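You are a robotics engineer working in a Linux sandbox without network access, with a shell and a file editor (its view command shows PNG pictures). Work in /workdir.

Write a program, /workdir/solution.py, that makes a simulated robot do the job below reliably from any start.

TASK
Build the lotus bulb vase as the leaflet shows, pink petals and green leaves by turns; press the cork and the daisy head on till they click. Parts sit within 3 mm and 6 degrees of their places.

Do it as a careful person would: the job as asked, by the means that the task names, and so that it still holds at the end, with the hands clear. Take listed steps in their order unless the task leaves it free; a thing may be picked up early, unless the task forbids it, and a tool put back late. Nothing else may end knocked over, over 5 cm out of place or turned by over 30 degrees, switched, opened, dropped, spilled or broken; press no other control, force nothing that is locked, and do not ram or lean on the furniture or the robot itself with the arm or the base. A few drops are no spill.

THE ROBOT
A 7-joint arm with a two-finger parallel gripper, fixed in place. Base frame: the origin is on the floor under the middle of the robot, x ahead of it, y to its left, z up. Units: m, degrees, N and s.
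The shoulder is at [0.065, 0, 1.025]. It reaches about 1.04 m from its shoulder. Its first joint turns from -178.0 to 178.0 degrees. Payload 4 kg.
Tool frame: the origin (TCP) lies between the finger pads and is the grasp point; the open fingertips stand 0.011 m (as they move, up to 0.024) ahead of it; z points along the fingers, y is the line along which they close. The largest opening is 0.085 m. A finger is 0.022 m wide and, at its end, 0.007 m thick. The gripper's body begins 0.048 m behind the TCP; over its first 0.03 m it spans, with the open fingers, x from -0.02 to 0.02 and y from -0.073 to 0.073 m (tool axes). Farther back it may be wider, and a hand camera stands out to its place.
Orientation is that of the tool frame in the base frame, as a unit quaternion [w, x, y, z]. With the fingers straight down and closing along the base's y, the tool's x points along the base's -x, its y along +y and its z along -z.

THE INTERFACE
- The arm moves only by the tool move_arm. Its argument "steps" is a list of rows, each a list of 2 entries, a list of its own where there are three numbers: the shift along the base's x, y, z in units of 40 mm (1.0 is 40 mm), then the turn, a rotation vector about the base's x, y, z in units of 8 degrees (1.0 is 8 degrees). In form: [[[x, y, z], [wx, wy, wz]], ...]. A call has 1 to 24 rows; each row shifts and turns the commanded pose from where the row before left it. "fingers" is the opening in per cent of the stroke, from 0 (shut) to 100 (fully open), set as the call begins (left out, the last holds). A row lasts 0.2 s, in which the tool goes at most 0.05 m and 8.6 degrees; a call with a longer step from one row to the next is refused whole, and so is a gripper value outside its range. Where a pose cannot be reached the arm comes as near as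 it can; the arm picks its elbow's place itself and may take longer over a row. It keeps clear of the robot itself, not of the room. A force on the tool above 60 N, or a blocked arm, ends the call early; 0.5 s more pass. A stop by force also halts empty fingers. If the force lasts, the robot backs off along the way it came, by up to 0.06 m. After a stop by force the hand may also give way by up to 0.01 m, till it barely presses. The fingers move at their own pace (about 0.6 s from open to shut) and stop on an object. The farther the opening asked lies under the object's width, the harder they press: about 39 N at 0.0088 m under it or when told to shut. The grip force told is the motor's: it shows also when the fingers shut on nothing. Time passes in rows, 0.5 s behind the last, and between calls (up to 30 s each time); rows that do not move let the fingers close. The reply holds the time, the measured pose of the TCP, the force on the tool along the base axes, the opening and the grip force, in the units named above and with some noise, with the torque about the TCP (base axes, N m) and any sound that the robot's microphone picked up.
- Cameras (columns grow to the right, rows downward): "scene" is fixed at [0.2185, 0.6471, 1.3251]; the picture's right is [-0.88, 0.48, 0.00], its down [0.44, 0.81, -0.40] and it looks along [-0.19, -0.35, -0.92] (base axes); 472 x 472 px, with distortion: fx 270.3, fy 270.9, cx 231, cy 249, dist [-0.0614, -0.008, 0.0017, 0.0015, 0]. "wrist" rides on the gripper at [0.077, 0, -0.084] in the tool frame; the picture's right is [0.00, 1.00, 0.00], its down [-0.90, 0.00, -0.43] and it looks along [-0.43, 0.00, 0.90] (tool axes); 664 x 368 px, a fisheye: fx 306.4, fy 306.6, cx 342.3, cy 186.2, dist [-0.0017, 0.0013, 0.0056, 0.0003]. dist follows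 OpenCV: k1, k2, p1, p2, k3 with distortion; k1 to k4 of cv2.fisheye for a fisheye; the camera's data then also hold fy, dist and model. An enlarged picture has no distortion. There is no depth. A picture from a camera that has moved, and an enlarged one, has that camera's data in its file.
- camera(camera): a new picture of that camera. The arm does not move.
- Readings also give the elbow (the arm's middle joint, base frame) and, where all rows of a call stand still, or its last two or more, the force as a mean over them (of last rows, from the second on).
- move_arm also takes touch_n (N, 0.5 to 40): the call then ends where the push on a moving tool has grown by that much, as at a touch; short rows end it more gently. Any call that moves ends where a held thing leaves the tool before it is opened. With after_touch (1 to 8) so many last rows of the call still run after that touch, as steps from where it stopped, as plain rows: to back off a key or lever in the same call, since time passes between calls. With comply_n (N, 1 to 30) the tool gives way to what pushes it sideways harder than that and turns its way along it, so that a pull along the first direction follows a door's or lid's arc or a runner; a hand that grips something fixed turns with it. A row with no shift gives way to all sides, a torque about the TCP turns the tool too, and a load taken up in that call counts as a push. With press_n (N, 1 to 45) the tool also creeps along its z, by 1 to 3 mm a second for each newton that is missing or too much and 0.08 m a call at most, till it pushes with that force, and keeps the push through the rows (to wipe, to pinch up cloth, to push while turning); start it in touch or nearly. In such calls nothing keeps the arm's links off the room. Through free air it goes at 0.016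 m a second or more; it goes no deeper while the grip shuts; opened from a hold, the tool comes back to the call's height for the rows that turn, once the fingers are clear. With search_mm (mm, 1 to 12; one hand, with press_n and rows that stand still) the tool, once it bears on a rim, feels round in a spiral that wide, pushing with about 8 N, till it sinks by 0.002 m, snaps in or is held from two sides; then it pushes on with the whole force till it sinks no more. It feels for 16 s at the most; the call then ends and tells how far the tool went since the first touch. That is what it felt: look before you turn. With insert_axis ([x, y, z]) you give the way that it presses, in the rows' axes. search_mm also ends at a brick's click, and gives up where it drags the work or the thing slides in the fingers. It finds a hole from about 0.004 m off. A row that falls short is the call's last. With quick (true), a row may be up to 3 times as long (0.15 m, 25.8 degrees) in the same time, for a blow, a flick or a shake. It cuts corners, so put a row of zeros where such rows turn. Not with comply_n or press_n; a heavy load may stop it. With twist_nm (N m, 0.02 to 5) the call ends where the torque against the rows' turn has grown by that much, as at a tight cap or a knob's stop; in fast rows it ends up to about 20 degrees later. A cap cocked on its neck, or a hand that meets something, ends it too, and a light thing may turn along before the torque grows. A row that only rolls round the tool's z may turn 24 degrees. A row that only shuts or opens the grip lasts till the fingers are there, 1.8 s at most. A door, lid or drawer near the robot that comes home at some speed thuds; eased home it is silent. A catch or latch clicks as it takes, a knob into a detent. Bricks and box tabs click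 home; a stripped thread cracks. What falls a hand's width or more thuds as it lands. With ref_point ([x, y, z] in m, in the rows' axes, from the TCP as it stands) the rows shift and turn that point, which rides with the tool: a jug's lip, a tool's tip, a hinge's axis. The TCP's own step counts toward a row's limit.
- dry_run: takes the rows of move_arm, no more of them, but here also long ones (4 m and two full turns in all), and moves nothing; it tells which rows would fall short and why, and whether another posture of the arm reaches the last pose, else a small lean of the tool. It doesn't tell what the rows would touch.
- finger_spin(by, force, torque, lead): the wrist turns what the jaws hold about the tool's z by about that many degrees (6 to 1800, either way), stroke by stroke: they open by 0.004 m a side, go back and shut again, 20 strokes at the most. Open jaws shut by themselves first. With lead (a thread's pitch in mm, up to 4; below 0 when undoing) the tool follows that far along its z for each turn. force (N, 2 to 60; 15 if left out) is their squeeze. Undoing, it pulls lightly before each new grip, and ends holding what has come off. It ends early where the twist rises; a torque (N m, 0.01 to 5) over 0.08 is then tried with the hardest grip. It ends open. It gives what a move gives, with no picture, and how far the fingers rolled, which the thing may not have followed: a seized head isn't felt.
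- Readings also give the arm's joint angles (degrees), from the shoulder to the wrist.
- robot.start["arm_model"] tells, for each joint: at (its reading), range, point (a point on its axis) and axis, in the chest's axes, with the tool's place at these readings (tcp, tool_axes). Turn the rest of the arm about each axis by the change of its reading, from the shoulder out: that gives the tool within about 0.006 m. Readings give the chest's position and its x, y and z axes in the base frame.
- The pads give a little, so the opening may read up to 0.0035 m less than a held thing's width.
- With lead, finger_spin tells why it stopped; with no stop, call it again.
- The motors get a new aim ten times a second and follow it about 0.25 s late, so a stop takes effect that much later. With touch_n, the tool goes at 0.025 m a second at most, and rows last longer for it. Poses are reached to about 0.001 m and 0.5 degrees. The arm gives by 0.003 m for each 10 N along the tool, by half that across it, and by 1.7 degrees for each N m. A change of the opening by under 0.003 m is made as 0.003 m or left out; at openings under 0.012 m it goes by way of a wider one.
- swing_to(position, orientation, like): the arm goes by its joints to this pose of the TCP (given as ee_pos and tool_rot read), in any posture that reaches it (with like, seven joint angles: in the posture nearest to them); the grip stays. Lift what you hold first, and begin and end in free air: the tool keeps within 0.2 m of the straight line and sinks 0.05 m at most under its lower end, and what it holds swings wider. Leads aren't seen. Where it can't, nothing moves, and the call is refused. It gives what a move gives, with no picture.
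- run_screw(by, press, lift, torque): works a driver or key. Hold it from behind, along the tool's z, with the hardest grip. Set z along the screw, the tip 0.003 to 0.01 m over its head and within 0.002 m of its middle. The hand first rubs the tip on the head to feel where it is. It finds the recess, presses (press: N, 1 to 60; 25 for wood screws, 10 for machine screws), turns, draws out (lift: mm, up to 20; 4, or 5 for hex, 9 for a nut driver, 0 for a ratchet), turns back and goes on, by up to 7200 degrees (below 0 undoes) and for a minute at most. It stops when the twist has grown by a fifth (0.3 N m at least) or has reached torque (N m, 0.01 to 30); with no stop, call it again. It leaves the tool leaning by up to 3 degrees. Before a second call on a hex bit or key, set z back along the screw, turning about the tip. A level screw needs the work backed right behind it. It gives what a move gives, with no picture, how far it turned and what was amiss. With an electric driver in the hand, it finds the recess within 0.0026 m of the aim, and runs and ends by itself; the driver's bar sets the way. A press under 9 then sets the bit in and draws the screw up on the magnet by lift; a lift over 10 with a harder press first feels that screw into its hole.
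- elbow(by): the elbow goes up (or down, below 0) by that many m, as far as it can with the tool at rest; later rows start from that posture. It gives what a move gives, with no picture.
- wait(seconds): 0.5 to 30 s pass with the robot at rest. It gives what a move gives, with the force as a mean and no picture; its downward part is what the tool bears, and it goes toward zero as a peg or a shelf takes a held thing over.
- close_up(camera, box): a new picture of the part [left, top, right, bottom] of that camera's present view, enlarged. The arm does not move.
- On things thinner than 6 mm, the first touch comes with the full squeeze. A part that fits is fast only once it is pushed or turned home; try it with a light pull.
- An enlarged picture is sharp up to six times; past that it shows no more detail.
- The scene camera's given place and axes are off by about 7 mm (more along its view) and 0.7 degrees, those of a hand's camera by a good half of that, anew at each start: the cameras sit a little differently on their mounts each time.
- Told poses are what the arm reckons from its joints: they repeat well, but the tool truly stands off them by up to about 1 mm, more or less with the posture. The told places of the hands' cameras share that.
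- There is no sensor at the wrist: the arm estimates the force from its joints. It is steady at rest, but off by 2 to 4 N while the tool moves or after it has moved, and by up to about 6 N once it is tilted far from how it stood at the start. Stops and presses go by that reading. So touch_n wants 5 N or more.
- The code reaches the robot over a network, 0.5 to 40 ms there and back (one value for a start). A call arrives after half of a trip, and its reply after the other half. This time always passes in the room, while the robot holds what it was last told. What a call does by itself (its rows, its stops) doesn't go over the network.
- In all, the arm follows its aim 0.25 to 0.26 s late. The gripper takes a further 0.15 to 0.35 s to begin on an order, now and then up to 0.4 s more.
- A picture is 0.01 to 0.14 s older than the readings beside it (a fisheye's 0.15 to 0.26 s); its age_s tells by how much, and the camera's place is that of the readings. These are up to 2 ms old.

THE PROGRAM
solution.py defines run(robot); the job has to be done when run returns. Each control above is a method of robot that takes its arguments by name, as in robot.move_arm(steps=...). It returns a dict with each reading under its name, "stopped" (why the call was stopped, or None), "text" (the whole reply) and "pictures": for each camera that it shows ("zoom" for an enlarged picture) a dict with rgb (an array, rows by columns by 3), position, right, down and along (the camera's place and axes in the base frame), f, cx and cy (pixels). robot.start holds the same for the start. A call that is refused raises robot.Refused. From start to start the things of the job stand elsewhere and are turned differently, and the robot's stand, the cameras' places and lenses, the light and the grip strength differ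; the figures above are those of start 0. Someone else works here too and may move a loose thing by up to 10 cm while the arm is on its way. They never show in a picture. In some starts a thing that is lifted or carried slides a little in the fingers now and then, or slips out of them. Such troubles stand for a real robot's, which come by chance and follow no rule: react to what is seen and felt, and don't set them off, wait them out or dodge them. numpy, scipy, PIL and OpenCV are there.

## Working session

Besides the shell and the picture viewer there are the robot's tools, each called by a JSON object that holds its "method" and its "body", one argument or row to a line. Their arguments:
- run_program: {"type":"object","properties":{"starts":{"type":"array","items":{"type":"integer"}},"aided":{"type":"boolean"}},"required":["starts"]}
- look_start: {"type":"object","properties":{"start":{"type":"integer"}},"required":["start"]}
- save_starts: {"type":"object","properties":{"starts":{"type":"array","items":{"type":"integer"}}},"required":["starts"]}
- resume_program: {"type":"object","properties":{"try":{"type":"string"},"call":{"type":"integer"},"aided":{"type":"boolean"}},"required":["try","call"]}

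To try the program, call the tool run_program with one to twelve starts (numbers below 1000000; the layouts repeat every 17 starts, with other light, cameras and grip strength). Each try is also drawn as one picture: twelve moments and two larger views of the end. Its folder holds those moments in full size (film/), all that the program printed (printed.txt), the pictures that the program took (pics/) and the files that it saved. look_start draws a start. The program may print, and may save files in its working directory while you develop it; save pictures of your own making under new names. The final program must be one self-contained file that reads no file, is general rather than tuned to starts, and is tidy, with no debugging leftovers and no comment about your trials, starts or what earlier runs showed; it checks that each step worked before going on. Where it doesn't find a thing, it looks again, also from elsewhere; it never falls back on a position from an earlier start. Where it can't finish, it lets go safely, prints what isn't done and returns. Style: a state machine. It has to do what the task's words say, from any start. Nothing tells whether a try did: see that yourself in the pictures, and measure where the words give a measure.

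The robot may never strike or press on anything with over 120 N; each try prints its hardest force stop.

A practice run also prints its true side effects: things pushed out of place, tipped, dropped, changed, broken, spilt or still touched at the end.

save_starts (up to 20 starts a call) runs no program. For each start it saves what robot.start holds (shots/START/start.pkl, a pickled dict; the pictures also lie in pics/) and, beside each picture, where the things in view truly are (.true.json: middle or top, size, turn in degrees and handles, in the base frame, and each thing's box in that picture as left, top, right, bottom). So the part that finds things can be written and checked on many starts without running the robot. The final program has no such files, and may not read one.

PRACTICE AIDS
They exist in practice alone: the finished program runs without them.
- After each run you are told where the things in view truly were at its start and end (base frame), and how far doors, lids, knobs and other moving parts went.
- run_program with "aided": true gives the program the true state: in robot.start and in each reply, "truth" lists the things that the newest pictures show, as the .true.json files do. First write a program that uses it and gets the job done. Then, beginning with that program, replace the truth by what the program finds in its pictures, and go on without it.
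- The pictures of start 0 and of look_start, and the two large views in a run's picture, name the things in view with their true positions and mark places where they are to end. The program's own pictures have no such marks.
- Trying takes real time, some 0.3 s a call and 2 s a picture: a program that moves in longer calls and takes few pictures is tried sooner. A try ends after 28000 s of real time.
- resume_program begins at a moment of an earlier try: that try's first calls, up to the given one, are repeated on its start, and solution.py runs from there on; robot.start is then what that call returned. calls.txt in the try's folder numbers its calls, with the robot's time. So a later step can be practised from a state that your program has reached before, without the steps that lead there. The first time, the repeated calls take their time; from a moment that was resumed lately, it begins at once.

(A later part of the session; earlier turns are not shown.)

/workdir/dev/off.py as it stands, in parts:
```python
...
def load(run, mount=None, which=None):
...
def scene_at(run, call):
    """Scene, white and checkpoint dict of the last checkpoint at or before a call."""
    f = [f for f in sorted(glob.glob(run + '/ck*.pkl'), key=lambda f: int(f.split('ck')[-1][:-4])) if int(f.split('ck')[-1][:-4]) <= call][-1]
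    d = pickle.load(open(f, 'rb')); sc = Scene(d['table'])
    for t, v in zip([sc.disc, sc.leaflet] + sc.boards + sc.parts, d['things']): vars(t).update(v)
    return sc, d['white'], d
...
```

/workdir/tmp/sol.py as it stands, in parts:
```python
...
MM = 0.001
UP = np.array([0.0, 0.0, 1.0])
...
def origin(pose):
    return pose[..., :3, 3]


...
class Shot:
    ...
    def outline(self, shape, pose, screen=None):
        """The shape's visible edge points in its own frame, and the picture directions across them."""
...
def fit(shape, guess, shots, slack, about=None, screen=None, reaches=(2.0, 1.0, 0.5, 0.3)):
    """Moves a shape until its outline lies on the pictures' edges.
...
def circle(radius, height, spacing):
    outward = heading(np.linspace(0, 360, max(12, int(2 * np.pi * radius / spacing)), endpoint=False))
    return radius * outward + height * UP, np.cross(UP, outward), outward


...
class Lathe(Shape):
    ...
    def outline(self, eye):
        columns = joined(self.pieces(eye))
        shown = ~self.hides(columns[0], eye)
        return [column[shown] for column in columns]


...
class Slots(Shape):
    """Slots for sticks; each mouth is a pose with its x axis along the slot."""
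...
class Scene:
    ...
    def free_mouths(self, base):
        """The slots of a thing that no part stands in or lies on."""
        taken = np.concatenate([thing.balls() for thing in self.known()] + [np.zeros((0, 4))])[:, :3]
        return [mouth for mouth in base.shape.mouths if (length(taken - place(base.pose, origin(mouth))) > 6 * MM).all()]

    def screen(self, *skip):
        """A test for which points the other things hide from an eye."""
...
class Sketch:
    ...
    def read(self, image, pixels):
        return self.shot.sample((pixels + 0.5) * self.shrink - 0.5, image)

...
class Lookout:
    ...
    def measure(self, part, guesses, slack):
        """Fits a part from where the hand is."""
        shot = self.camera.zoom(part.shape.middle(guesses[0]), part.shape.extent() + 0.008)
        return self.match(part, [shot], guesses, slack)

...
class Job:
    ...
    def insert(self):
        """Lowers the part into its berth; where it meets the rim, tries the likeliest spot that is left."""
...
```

View /workdir/tmp/m.png

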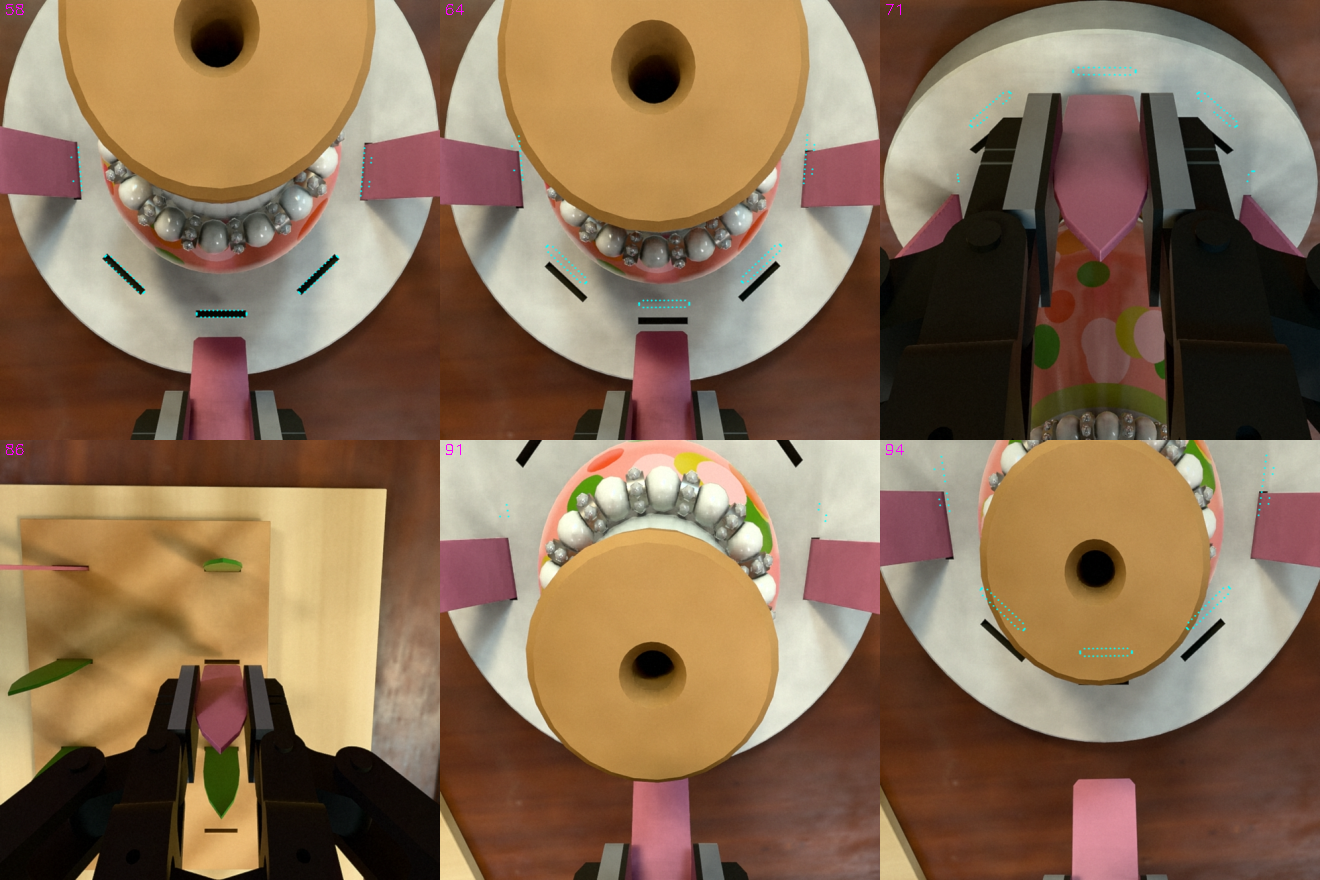

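```bash
cd /workdir && cat > tmp/a.py <<'EOF'
import sys; sys.path.insert(0,'dev')
from off import *
import re
class Rim(Slots):
    def __init__(s,r): 
        p,t,o=circle(r,0,3*MM); s.edges=[p,t,-o]
for run in ['runs/042_start87','runs/042_start60','runs/042_start75','runs/040_start59']:
    log=open(run+'/log.txt').read(); out=[]
    for m in re.finditer(r'CARRY (\w+) #(\d+)[^\n]*\n   measure[^\n]*\n   disc (\S+) [^\n]*shot (\d+)',log):
        if m[1] not in('petal','leaf'): continue
        sc,white,d=scene_at(run,int(m[2])); n=int(m[4]); s=load(run,which=[n])[n]; scr=sc.screen(sc.disc)
        a,sa=fit(Slots(sc.free_mouths(sc.disc)),sc.disc.pose,[s],(2,2,.3,.1,.1,1),screen=scr,reaches=(3,2,1,.5,.3))
        r=[]
        for R in (74.8,75):
            b,sb=fit(Rim(R*MM),a,[s],(2,2,.3,.1,.1,1),screen=scr,reaches=(3,2,1,.5,.3))
            r.append('%s %.2f'%(np.round((origin(b)-origin(a))*1e3,1),sb))
        print(run[-2:],n,'%.2f'%sa,len(s.outline(Rim(.075),a,scr)[0]),*r)
EOF
python3 tmp/a.py
```

```text
87 49 1.00 71 [ 0.7 -0.6 -0.2] 0.72 [ 0.6 -0.5 -0.1] 0.53
87 55 0.99 112 [-0.1  0.1 -0.5] 0.93 [ 0.2 -0.1 -0.1] 0.35
87 61 1.00 85 [ 0.1  0.1 -0.1] 0.76 [ 0.3  0.3 -0.1] 0.56
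87 67 0.94 59 [ 0.2  0.6 -0.1] 0.71 [ 0.1  0.4 -0. ] 0.59
87 73 0.95 62 [-0.2 -1.1 -0.1] 0.66 [-0.3 -0.8 -0.1] 0.66
87 79 1.00 73 [-0.3 -0.4 -0.1] 0.51 [-0.2 -0.6 -0.1] 0.50
87 85 1.00 56 [ 0.9 -0.1 -0.1] 0.91 [ 0.7 -0.1 -0.1] 0.82
87 91 1.00 57 [-0.1  0.9 -0.1] 0.88 [-0.2  0.7 -0.1] 0.79
60 46 1.00 74 [ 0.7 -0.7 -0.2] 0.85 [ 0.6 -0.6 -0.1] 0.66
60 52 1.00 69 [ 0.7  0.6 -0.1] 0.77 [ 0.7  0.5 -0.1] 0.67
60 58 1.00 67 [-0.7  0.7 -0.2] 0.81 [-0.5  0.7 -0.1] 0.66
60 64 1.00 86 [ 0.2  0.1 -0.2] 0.72 [ 0.3  0.4 -0.1] 0.57
60 70 1.00 65 [ 1.3 -0.1 -0.1] 0.90 [ 1.1 -0.  -0.1] 0.78
60 76 1.00 65 [-0.1  1.2 -0.1] 0.78 [ 0.1  1.  -0.1] 0.68
60 82 1.00 63 [-0.  -1.2 -0.1] 0.89 [-0.1 -1.  -0.1] 0.81
60 88 1.00 61 [-1.2  0.1 -0.2] 0.89 [-1.   0.1 -0.1] 0.81
75 72 1.00 69 [-0.1  0.1 -0.1] 1.00 [-0.3  0.3 -0.1] 0.88
75 78 1.00 75 [-0.6  0.8 -0.2] 0.80 [-0.4  0.8 -0.1] 0.62
75 84 0.97 98 [ 0.1  0.1 -0.1] 0.45 [ 0.3  0.2 -0. ] 0.40
75 90 0.72 60 [ 0.6  0.4 -0. ] 1.00 [ 0.4  0.3 -0.1] 1.00
75 96 1.00 68 [-0.1 -1.1 -0.1] 0.81 [ 0.  -1.  -0.1] 0.72
75 102 1.00 74 [-0.3 -0.2 -0.1] 0.49 [-0.3 -0.4 -0.1] 0.51
75 108 1.00 71 [-0.  -0.1 -0.2] 0.81 [-0.2 -0.3 -0.1] 0.62
59 49 1.00 72 [ 0.7 -0.7 -0.1] 0.85 [ 0.5 -0.6 -0.1] 0.68
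59 55 0.70 103 [-0.5 -0.3 -0.1] 0.43 [-0.6 -0.5 -0. ] 0.42
59 79 0.79 28 [ 0.6  0.6 -0.1] 0.93 [ 0.8  0.9 -0.1] 0.82
59 88 1.00 67 [ 0.5  0.4 -0.1] 1.00 [ 0.3  0.3 -0.1] 0.88
59 94 1.00 65 [-0.1 -1.3 -0.1] 0.74 [ 0.  -1.1 -0.1] 0.74
59 100 1.00 65 [-1.3  0.2 -0. ] 0.72 [-1.1 -0.  -0.1] 0.72
59 106 0.79 55 [-0.1  1.1 -0.1] 0.76 [-0.1  0.9 -0.1] 0.69
59 112 0.86 55 [ 0.9 -0.  -0.2] 0.93 [ 0.8 -0.1 -0.1] 0.77
```

```bash
cd /workdir && python3 - <<'EOF'
s=open('tmp/a.py').read()
s=s.replace("""        p,t,o=circle(r,0,3*MM); s.edges=[p,t,-o]
""","""        s.c=circle(r,0,3*MM)
    def outline(s,eye):
        p,t,o=s.c; return p-.02*UP*(((eye-p)*o).sum(1)>0)[:,None],t,-o
""").replace("(74.8,75)","(74.7,74.85,75)").replace(",'runs/040_start59'","")
open('tmp/a.py','w').write(s)
EOF
python3 tmp/a.py
```

```text
87 49 1.00 64 [-0.8  0.7  0. ] 0.33 [-0.9  0.8  0. ] 0.33 [-1.1  0.9  0.1] 0.43
87 55 0.99 112 [-0.2  0.2 -0.4] 0.94 [-0.1  0.1 -0.6] 0.94 [ 0.2 -0.1 -0.1] 0.35
87 61 1.00 85 [ 0.  -0.  -0.2] 0.85 [ 0.2  0.2 -0.1] 0.69 [ 0.3  0.3 -0.1] 0.56
87 67 0.94 34 [-0.4 -0.6  0. ] 0.66 [-0.6 -0.7  0. ] 0.92 [-0.8 -0.8  0.1] 0.92
87 73 0.95 63 [-0.4  1.6  0.1] 0.45 [-0.3  1.7  0.1] 0.48 [-0.4  1.9  0.1] 0.53
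87 79 1.00 73 [-0.3 -0.2 -0.1] 0.50 [-0.3 -0.4 -0.1] 0.53 [-0.2 -0.6 -0.1] 0.50
87 85 1.00 42 [-0.8 -0.4  0. ] 0.52 [-1.  -0.4 -0. ] 0.51 [-1.1 -0.2  0. ] 0.51
87 91 1.00 44 [ 0.1 -0.9  0. ] 0.43 [ 0.1 -1.1  0. ] 0.47 [ 0.1 -1.2  0. ] 0.53
60 46 1.00 69 [-1.   0.6  0. ] 0.32 [-1.1  0.9  0. ] 0.43 [-1.2  1.   0.1] 0.43
60 52 1.00 65 [-0.6 -1.3  0. ] 0.49 [-0.9 -1.2  0.1] 0.47 [-1.  -1.3  0.1] 0.49
60 58 1.00 64 [ 1.2 -0.6  0. ] 0.42 [ 1.1 -0.9  0. ] 0.44 [ 1.2 -1.   0.1] 0.45
60 64 1.00 86 [ 0.  -0.  -0.3] 0.91 [ 0.2  0.2 -0.1] 0.71 [ 0.3  0.4 -0.1] 0.57
60 70 1.00 74 [-1.5 -0.4  0. ] 0.41 [-1.6 -0.3  0.1] 0.45 [-1.8 -0.2  0.1] 0.47
60 76 1.00 74 [ 0.2 -1.7  0.1] 0.47 [ 0.2 -1.8  0.1] 0.47 [ 0.2 -2.   0.1] 0.52
60 82 1.00 70 [-0.4  1.5  0.1] 0.44 [-0.4  1.7  0.1] 0.46 [-0.3  1.9  0.1] 0.49
60 88 1.00 70 [1.6 0.3 0. ] 0.45 [1.7 0.2 0.1] 0.49 [1.9 0.1 0.1] 0.47
75 72 1.00 69 [-0.1  0.1 -0.1] 1.00 [-0.2  0.2 -0.1] 1.00 [-0.3  0.3 -0.1] 0.88
75 78 1.00 71 [ 0.7 -0.9  0. ] 0.39 [ 0.8 -1.1  0. ] 0.39 [ 0.9 -1.2  0.1] 0.43
75 84 0.97 98 [-0.  -0.  -0.2] 0.59 [ 0.1  0.1 -0.1] 0.44 [ 0.3  0.2 -0. ] 0.40
75 90 0.72 50 [-0.2 -0.2  0. ] 0.50 [-0.3 -0.3  0. ] 0.57 [-0.4 -0.4  0. ] 0.63
75 96 1.00 78 [0.1 1.6 0.1] 0.43 [0.1 1.7 0. ] 0.42 [0.2 1.8 0.1] 0.44
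75 102 1.00 74 [-0.3  0.  -0.3] 0.90 [-0.3 -0.3 -0.1] 0.49 [-0.3 -0.4 -0.1] 0.51
75 108 1.00 71 [-0.   0.  -0.2] 0.94 [-0.1 -0.2 -0.1] 0.73 [-0.2 -0.3 -0.1] 0.62
```

```bash
cd /workdir; ls; wc -l src/*.py; cat build.sh
```

```text
__pycache__
build.sh
cal0.py
cal1.py
ck.sh
dev
ins.py
kin.py
lib0.py
mont.py
pics
prof0.py
runs
shots
show.sh
solution.py
src
start0
story.py
t.py
tmp
vis0.py
ck.sh MORE RUN:CALL... [dev files] builds a resume build (stops after MORE parts).
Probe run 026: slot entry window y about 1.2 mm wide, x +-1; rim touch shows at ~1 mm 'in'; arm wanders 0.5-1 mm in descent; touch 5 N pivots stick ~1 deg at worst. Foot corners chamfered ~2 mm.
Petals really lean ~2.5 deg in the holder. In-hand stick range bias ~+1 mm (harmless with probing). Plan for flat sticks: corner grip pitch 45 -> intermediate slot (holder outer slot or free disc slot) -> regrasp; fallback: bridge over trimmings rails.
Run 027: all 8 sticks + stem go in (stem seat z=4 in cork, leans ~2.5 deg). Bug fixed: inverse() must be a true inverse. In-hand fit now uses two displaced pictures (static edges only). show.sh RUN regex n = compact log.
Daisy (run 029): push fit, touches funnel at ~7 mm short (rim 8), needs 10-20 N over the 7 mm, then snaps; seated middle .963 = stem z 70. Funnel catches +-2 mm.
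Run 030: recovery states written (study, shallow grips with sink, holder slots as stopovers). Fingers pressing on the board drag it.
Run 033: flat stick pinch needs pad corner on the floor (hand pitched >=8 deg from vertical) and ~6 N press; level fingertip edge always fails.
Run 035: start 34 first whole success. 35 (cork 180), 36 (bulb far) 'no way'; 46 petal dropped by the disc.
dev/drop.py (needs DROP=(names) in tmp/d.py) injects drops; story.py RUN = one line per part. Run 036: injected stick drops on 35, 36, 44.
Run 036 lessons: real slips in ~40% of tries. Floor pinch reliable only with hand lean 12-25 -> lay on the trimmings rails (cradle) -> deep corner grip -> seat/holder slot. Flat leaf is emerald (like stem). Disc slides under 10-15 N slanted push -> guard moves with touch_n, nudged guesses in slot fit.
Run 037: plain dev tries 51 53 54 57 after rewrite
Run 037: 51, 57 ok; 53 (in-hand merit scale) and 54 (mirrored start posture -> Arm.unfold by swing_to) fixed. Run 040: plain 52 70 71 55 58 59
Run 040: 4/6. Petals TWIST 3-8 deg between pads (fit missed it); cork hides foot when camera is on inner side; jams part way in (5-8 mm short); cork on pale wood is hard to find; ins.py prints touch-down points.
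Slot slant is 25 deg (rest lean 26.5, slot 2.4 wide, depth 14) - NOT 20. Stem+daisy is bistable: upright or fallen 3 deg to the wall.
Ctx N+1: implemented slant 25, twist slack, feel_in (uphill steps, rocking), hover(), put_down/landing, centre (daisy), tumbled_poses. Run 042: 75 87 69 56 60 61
   161 src/10_geometry.py
   166 src/20_arm.py
   214 src/30_camera.py
   345 src/40_shapes.py
   148 src/50_scene.py
   231 src/55_finder.py
   226 src/60_planner.py
   244 src/65_lookout.py
   460 src/70_job.py
  2195 total
#!/bin/bash
# build.sh [dev files...]  -> solution.py
cd /workdir; cat src/*.py "$@" > solution.py; python3 -m py_compile solution.py
```

```bash
cd /workdir; sed -n 1,420p src/70_job.py
```

```text
# --------------------------------------------------------------------------------------- job

# What a part is fitted to, its seats in that thing's frame, how far it slides in, how far short of the seat it may
# be let go, how far aside it is held so that the camera sees past it, whether it clicks, and the push (N) that gets it on.
Fitting = namedtuple("Fitting", "base seats entry spare aside clicks force", defaults=[0.0, 0.0, False, 0.0])

FITTINGS = {
    "large ring": Fitting("disc", [frame(origin=4 * MM * UP)], 8 * MM, spare=0.5 * MM),
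    "bulb": Fitting("disc", [frame(origin=-2 * MM * UP)], 10 * MM),
    "small ring": Fitting("bulb", [frame(origin=79.5 * MM * UP)], 34 * MM, spare=0.7 * MM),
    "cork": Fitting("bulb", [frame(origin=100 * MM * UP)], 10 * MM, spare=MM, aside=0.015, clicks=True),
    "petal": Fitting("disc", DISC.seats[0::2], Disc.SLOT_DEPTH),
    "leaf": Fitting("disc", DISC.seats[1::2], Disc.SLOT_DEPTH),
    "stem": Fitting("cork", [frame(origin=4 * MM * UP)], 18 * MM),
    "daisy": Fitting("stem", [frame(origin=70 * MM * UP)], 8 * MM, spare=3 * MM, aside=0.03, clicks=True, force=35.0),
}


class Job:
    """The state machine.  Each state is a method that returns the next state, or None at the end.

    survey -> choose -> (locate) -> approach -> grasp -> carry -> insert -> release -> check -> (press) -> accept -> choose
    A part that can't be fitted as it lies is first taken to a stopover, and from there taken anew.
    After a setback `recover` goes on with find_disc, drag, back_out or stand_back, and with give_up when its patience is used up.
    """
    HOVER, RIM, SQUEEZE, PRESS, PATIENCE = 14 * MM, 2.3 * MM, 9 * MM, 53.0, 30
    OFFSETS = np.array(list(product(np.linspace(-3.6, 3.6, 25), repeat=2))) * MM

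    def __init__(self, robot):
        self.arm = Arm(robot)
        self.camera, self.scene = Camera(self.arm), Scene(table=self.arm.pose[2, 3] - 0.2)
        self.planner = Planner(self.arm, self.camera, self.scene)
        self.lookout = Lookout(self.planner)
        self.seated, self.setbacks, self.back_outs, self.centrings = {}, Counter(), 0, 0
        self.part = self.plan = self.held = None

    # ---- what is where

    @property
    def fitting(self):
        return FITTINGS[self.part.name]

    def waiting(self):
        return [part for part in self.scene.parts if part not in self.seated]

    def free_seats(self, name):
        fitting = FITTINGS[name]
        base = next(thing for thing in [self.scene.disc] + self.scene.parts if thing.name == fitting.base)
        taken = [berth.seat for part, berth in self.seated.items() if part.name == name]
        return [Berth(base, local, fitting.entry, fitting.spare, seat) for seat, local in enumerate(fitting.seats) if seat not in taken]

    def stopovers(self):
        return (self.planner.stick_stands if isinstance(self.part.shape, Stick) else self.planner.resting_places)(self.part)

    def nearest_seat(self, pose):
        return min(self.free_seats(self.part.name), key=lambda berth: length(origin(berth.pose) - origin(pose)))

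    def in_seat(self):
        """Whether the part sits in a seat; one that has to click may still stand a little proud."""
        seat, pose = self.nearest_seat(self.part.pose).pose, self.part.pose
        distance, angle = gap(self.part.shape.twin(seat, pose), pose)
        return distance < (7 * MM if self.fitting.clicks else 3 * MM) and angle < 6.5

    def sag(self):
        """How far the daisy's boss stands aside from the cork's axis."""
        stem = self.nearest_seat(self.part.pose).base
        return (self.part.shape.middle(self.part.pose) - origin(self.seated[stem].pose)) * [1, 1, 0]

    @staticmethod
    def likely_poses(shape, seat):
        """The ways in which a part may sit in its seat: sticks and the stem have play, and lean."""
        if isinstance(shape, Stick):
            return [seat @ frame(turn([1, 0, 0], lean)) for lean in (-3, 3)]
        if shape not in (STEM, DAISY):
            return [seat]
        foot = inverse(FITTINGS["daisy"].seats[0]) if shape is DAISY else frame()
        return [seat] + [seat @ foot @ frame(turn(heading(way), 2.5)) @ inverse(foot) for way in range(0, 360, 60)]

    def move_along(self, thing, pose):
        """Gives a thing a new pose, and with it everything that is fitted to it."""
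        for part, berth in self.seated.items():
            if berth.base is thing:
                self.move_along(part, pose @ inverse(thing.pose) @ part.pose)
        thing.pose = pose

    def sight(self, berth):
        """Measures the thing that a berth is on, and before it those that it stands on, from where the hand is."""
        scene, base = self.scene, berth.base
        if base in self.seated:
            self.sight(self.seated[base])
            if base.shape is STEM:
                guesses, slack = [base.pose] + self.likely_poses(STEM, self.seated[base].pose), (0.3, 0.3, 0.3, 2, 2, 0.1)
            else:
                guesses, slack = [base.pose], (0.5, 0.5, 0.5, 0.3, 0.3, 0.1)
            shown, _, pose = self.lookout.measure(base, guesses, slack)
        elif base is scene.ground:
            return
        else:
            shown, pose = self.lookout.measure_base(base, origin(base.pose if base is scene.disc else berth.pose))
        if shown < 0.4:
            raise (DiscMoved if base is scene.disc else Setback)(f"the {base.name} is not where it was")
        self.move_along(base, pose)

    def target(self):
        return self.part.shape.twin(self.plan.berth.pose, self.plan.release @ self.held)

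    def hand_for(self, short, aside=(0, 0)):
        """The hand's pose that holds the part this far short of its berth."""
        return shifted(self.target() @ frame(origin=[*aside, 0]), short * self.plan.berth.way_out) @ inverse(self.held)

    def hover(self):
        """The hand's pose over the berth, just high enough for the camera to see all of the held part."""
        hands = [self.hand_for(self.plan.berth.entry + self.HOVER + higher) for higher in (0, 0.02, 0.04, 0.06)]
        hands = [shifted(hand, -self.fitting.aside * unit(hand[:3, 0] * [1, 1, 0])) for hand in hands]
        screen, points = self.scene.screen(self.part), place(self.held, self.part.shape.balls[:, :3])
        return min(hands, key=lambda hand: (self.arm.ease(hand) < 0, screen(place(hand, points), origin(hand @ self.camera.mount)).sum()))

    def offset(self):
        """Where the held part is, seen from its berth."""
        return origin(inverse(self.target()) @ self.arm.pose @ self.held)

    def holding(self):
        return self.held is not None and self.arm.opening > self.plan.grip.width - self.SQUEEZE + 2.5 * MM

    def hold_on(self):
        if not self.holding():
            raise Setback(f"the {self.part.name} slipped out")

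    def replan(self, seats):
        """Chooses anew where to take the held part."""
        self.plan = self.planner.plan(self.part, seats, self.stopovers, Grip(inverse(self.held), self.plan.grip.width, 0.0))

    def bring(self, hand):
        if self.holding():
            self.planner.travel(hand, (self.part,), place_balls(self.held, self.part.shape.balls))
        else:
            self.planner.travel(hand)

    # ---- states

    def survey(self):
        arm = self.arm
        arm.unfold(self.lookout.perch(azimuth(origin(arm.pose) - arm.shoulder)))
        arm.raise_elbow()
        self.lookout.survey()
        return self.choose

    def choose(self):
        waiting = self.waiting()
        if not waiting:
            return self.leave
        alike = [part for part in waiting if part.name == waiting[0].name]
        self.part = min(alike, key=lambda part: (self.setbacks[part] // 10, part.last is None, part.pose is None))
        self.arm.clicked = False
        return self.approach if self.part.pose is not None else self.locate

    def locate(self):
        part, guesses = self.part, []
        if part.last is not None:
            seat = self.nearest_seat(part.last).pose
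            near = length(origin(seat) - origin(part.last)) < self.fitting.entry + 0.025
            guesses = self.likely_poses(part.shape, seat) + [part.last] if near else [part.last]
        self.lookout.search(part, guesses)
        return self.accept if self.in_seat() else self.choose

    def approach(self):
        part, planner = self.part, self.planner
        for _ in range(4):
            plan = planner.plan(part, self.free_seats(part.name), self.stopovers)
            self.arm.grip(plan.opening)
            planner.travel(along(plan.hand, -planner.BACK_OFF))
            if not self.lookout.confirm(part):
                planner.failed.append(plan.hand)
                raise Setback(f"the {part.name} is not where it was")
            hand = part.shape.twin(part.pose, plan.hand @ inverse(plan.grip.hand)) @ plan.grip.hand
            distance, angle = gap(hand, plan.hand)
            if distance < 8 * MM and angle < 10 and np.isfinite(planner.effort(hand[None], (plan.opening,), (part,), least=-MM)[0]):
                self.plan = plan._replace(hand=hand)
                return self.grasp
        raise Setback(f"the {part.name} looks different each time")

    def grasp(self):
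        arm, part, hand, grip = self.arm, self.part, self.plan.hand, self.plan.grip
        arm.follow([along(hand, -0.035), along(hand, -0.022)], step=0.01)
        arm.follow([along(hand, -3 * MM)], step=4 * MM, touch_n=7)
        if not arm.stopped:
            arm.settle(along(hand, -3 * MM), -axis_of(hand), 0.5 * MM)
            arm.follow([hand], step=1.5 * MM, touch_n=7)
        if gap(arm.pose, hand)[0] > 2 * MM:
            self.planner.failed.append(hand)
            raise Setback(f"the fingers met something on the way to the {part.name}")
        if grip.sink.any():
            arm.follow([hand @ frame(origin=grip.sink)], step=1.5 * MM)
        arm.grip(grip.width - self.SQUEEZE)
        if abs(arm.opening - grip.width + MM) > 4 * MM:
            self.planner.failed.append(hand)
            raise Setback(f"the fingers missed the {part.name}")
        held = inverse(arm.pose) @ part.pose
        self.held = shifted(held, [0, -place(held, origin(grip.hand)[2] * UP)[1], 0])
        arm.clicked, self.back_outs = False, 0
        way = axis_of(part.pose) if tilt_of(part.pose) < 30 else UP
        if not arm.follow([shifted(arm.aim, 0.024 * way)], step=4 * MM):
            raise Setback(f"the {part.name} did not come along")
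        return self.carry

    def carry(self):
        arm, part, berth = self.arm, self.part, self.plan.berth
        self.hold_on()
        self.bring(self.hover())
        seen = self.lookout.measure_held(part, self.held)
        self.hold_on()
        if seen.score > Lookout.PRESENT:
            part.pose, self.held = seen.pose, inverse(arm.pose) @ seen.pose
        elif berth.entry:
            raise Setback(f"the {part.name} does not show in the fingers")
        self.sight(berth)
        if np.isinf(self.planner.effort(self.hand_for(berth.spare)[None], (arm.opening,), (part,), least=-2.5 * MM)[0]):
            raise Setback(f"the {part.name} has turned in the fingers")
        return self.insert if berth.entry else self.set_down

    def set_down(self):
        self.arm.follow([self.hand_for(9 * MM), self.hand_for(-MM)], step=1.5 * MM, touch_n=5)
        return self.release

    def insert(self):
        """Lowers the part into its berth; where it meets the rim, tries the likeliest spot that is left."""
        arm, berth, back = self.arm, self.plan.berth, self.plan.berth.way_out
        flat = isinstance(self.part.shape, Stick)
        spread = np.array([0.6 if flat else 1.0, 1.0]) * MM
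        uphill = -unit(self.target()[2, :2]) * MM * (tilt_of(berth.pose) > 15)
        chances = (1 + length(self.OFFSETS / spread) ** 2 / 4) ** -2.5
        for _ in range(5 if uphill.any() else 12):
            aside = self.OFFSETS[chances.argmax()] - 0.4 * uphill
            above = self.hand_for(berth.entry + 2 * MM, aside)
            if arm.follow([shifted(above, 3.9 * MM * back), above], step=1.5 * MM, touch_n=9):
                arm.settle(above, back, 0.25 * MM, origin(self.held))
            self.hold_on()
            if arm.stopped:
                raise Setback(f"the {self.part.name} touched too early")
            touches = self.feel_in(aside, uphill)
            if arm.clicked or self.offset()[2] < berth.spare + (4.5 * MM if flat else 2.5 * MM):
                return self.straighten if berth.base.shape is STEM else self.release
            for touch in touches:
                miss = (self.OFFSETS - touch[:2]) * spread / MM ** 2
                chances *= 1 - 0.9 * np.exp(-length(miss / 0.65) ** 2)
            if self.offset()[2] < berth.entry - self.RIM:
                chances *= np.exp(-length(miss) ** 2)
            arm.follow([shifted(arm.aim, (berth.entry + 4 * MM - self.offset()[2]) * back)], step=2 * MM)
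        raise Setback(f"the {self.part.name} does not go in")

    def lower(self, aside, force):
        """Lowers the part over a spot until it touches; returns where it then is."""
        self.arm.follow([self.hand_for(min(self.plan.berth.spare, MM) - 2.5 * MM, aside)], step=MM, touch_n=force)
        self.hold_on()
        return self.offset()

    def try_again(self, force, by=(0, 0), rock=0.0):
        """Lowers the part once more, after a step aside or after rocking it about its foot."""
        foot = frame(origin=3 * MM * UP)
        aside = self.offset()[:2] + by
        self.held = self.held @ foot @ frame(turn([1, 0, 0], rock)) @ inverse(foot)
        self.arm.follow([self.hand_for(self.offset()[2], aside)])
        return self.lower(aside, force)

    def feel_in(self, aside, uphill):
        """Works the part in at one spot; returns the places where it was held up.

        On the low rim of a slanted slot it steps uphill till the high wall catches it.  A stick that jams is rocked.
        """
        berth, touches = self.plan.berth, [self.lower(aside, 5)]
        rim = berth.entry - self.RIM
        while uphill.any() and touches[-1][2] > rim and len(touches) < 4:
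            touches.append(self.try_again(5, by=0.9 * uphill))
        if berth.spare + MM < touches[-1][2] < rim:
            touches.append(self.try_again(6))
        for rocks in ((2, 1.5, 1.5), (-4, -1.5, -1.5)) if isinstance(self.part.shape, Stick) else [[0]]:
            for rock in rocks:
                if not berth.spare + 2 * MM < touches[-1][2] < rim:
                    break
                touches.append(self.try_again(7, rock=rock))
                if touches[-1][2] > touches[-2][2] - 0.7 * MM:
                    break
        if self.fitting.force and not self.arm.clicked:
            self.arm.push(-berth.way_out, self.fitting.force, touches[-1][2] + 4 * MM)
            self.hold_on()
        return touches

    def straighten(self):
        """Stands the stem upright by the head that is now on it."""
        stem, short = self.plan.berth.base, self.offset()[2]
        stem.pose = level(stem.pose)
        self.arm.follow([self.hand_for(short)], step=0.7 * MM)
        self.arm.follow([shifted(self.arm.aim, origin(self.hand_for(short)) - origin(self.arm.pose))], step=0.7 * MM)
        return self.release

    def release(self):
        self.let_go()
        if self.plan.berth.seat is None:
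            self.part.pose = self.part.pose if self.plan.berth.entry else self.scene.laid(self.part.shape, self.part.pose)
            self.setbacks[self.part] += 1
            return self.approach if self.setbacks[self.part] <= self.PATIENCE else self.give_up
        return self.check

    def let_go(self):
        arm = self.arm
        if self.held is not None:
            self.part.pose, self.held = arm.pose @ self.held, None
        arm.grip(self.plan.grip.width + self.planner.LET_GO)
        arm.follow([along(arm.aim, -0.01)], step=4 * MM)
        arm.follow([along(arm.aim, 0.01 - self.planner.BACK_OFF)], step=0.012)

    def check(self):
        part, berth = self.part, self.nearest_seat(self.part.pose)
        self.arm.grip(self.plan.grip.width + 0.02)
        if not self.fitting.clicks:
            self.sight(berth)
        seats = self.likely_poses(part.shape, part.shape.twin(berth.pose, part.pose))
        guesses = [along(seat, proud * MM) for proud in (0, 3, 6, 10) for seat in seats]
        seen = self.lookout.measure(part, guesses, (0.7, 0.7, 1.5, 2, 2, 3))
        part.pose = seen.pose
        if seen.score < Lookout.PRESENT or not self.in_seat():
            raise Setback(f"the {part.name} does not sit as it should")
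        return self.accept

    def accept(self):
        if self.fitting.clicks and not self.arm.clicked:
            return self.press
        if self.part.shape is DAISY and length(self.sag()) > 2 * MM and self.centrings < 3:
            return self.centre
        self.seated[self.part] = self.nearest_seat(self.part.pose)
        return self.choose

    def centre(self):
        """Stands a leaning daisy up: the fingers come together round the place where its boss ought to be."""
        arm, planner, grip, sag = self.arm, self.planner, DAISY.grips[0], self.sag()
        self.centrings += 1
        upright = shifted(level(self.part.pose), MM * UP - sag)
        hand = planner.easiest([upright @ yawed(azimuth(sag) + side) @ grip.hand for side in (-90, 90)], 0.035, (self.part,))
        arm.grip(0.035)
        planner.travel(along(hand, -0.03))
        arm.follow([along(hand, -0.012), hand], step=4 * MM)
        arm.settle(hand, UP, 0.3 * MM)
        arm.grip(grip.width + 4 * MM)
        arm.grip(grip.width + 0.5 * MM)
        self.let_go()
        return self.check

    def press(self):
        """Presses on the part's top with shut fingers."""
        arm, part, planner = self.arm, self.part, self.planner
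        top = place(part.pose, part.shape.profile[-1, 1] * UP)
        hand = planner.easiest([hand_at(hand_turn(yaw), top, fingertip(0) + 3 * MM) for yaw in range(0, 360, 15)], 0)
        planner.travel(along(hand, -0.03))
        arm.grip(0)
        arm.follow([along(hand, -0.012), hand], step=4 * MM)
        arm.settle(hand, UP, 0.3 * MM, fingertip(0) * UP)
        arm.push(-UP, self.PRESS, 16 * MM)
        arm.follow([along(hand, -planner.BACK_OFF)], step=0.01)
        if not arm.clicked:
            raise Setback(f"the {part.name} did not click")
        return self.check

    def leave(self):
        if self.scene.disc.pose is not None:
            self.lookout.overview(azimuth(origin(self.scene.disc.pose) - self.arm.shoulder))

    # ---- setbacks

    def recover(self, state, trouble):
        print(f"Setback: {trouble}")
        self.setbacks[self.part] += {Lost: 11, OutOfGrasp: 3}.get(type(trouble), 1)
        if state in (self.give_up, self.leave):
            return self.leave if state == self.give_up else None
        if self.setbacks[self.part] > self.PATIENCE:
            return self.give_up
        if self.part is None:
            return self.survey
        if isinstance(trouble, DiscMoved):
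            return self.find_disc
        if isinstance(trouble, OutOfGrasp) and not self.holding():
            return self.drag
        return self.back_out if self.holding() else self.stand_back

    def find_disc(self):
        disc = self.scene.disc
        self.bring(self.lookout.perch(azimuth(origin(disc.pose) - self.arm.shoulder)))
        self.arm.rest()
        pose = self.lookout.disc_in(self.camera.wide(), origin(disc.pose), [disc.pose[2, 3]], 0.0)
        if pose is not None:
            self.move_along(disc, DISC.twin(pose, disc.pose))
        return self.back_out if self.holding() else self.stand_back

    def drag(self):
        """Drags the part into the open with the shut fingertips."""
        arm, part = self.arm, self.part
        start, end = self.planner.drag(part)
        arm.grip(0)
        self.planner.travel(shifted(start, 0.015 * UP))
        arm.follow([shifted(start, -6 * MM * UP)], step=1.5 * MM, touch_n=5)
        pressed = shifted(arm.pose, -2.5 * MM * UP)
        arm.follow([pressed], step=1.5 * MM)
        arm.follow([shifted(pressed, origin(end) - origin(start))], step=3 * MM, touch_n=12)
        part.pose = shifted(part.pose, (origin(arm.pose) - origin(start)) * [1, 1, 0])
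        arm.follow([shifted(arm.pose, 0.015 * UP)], step=4 * MM)
        return self.stand_back

    def back_out(self):
        """Draws the held part back, and chooses anew where to take it; later on, a stopover, where it is gripped anew."""
        pose = self.arm.pose @ self.held
        self.arm.follow([shifted(self.arm.aim, 0.012 * (axis_of(pose) if tilt_of(pose) < 30 else UP))], step=4 * MM)
        self.planner.failed.append(self.plan.release)
        self.back_outs += 1
        if self.back_outs < 5:
            with suppress(OutOfGrasp):
                self.replan(self.free_seats(self.part.name) if self.back_outs < 3 else [])
                return self.carry
        return self.put_down
```

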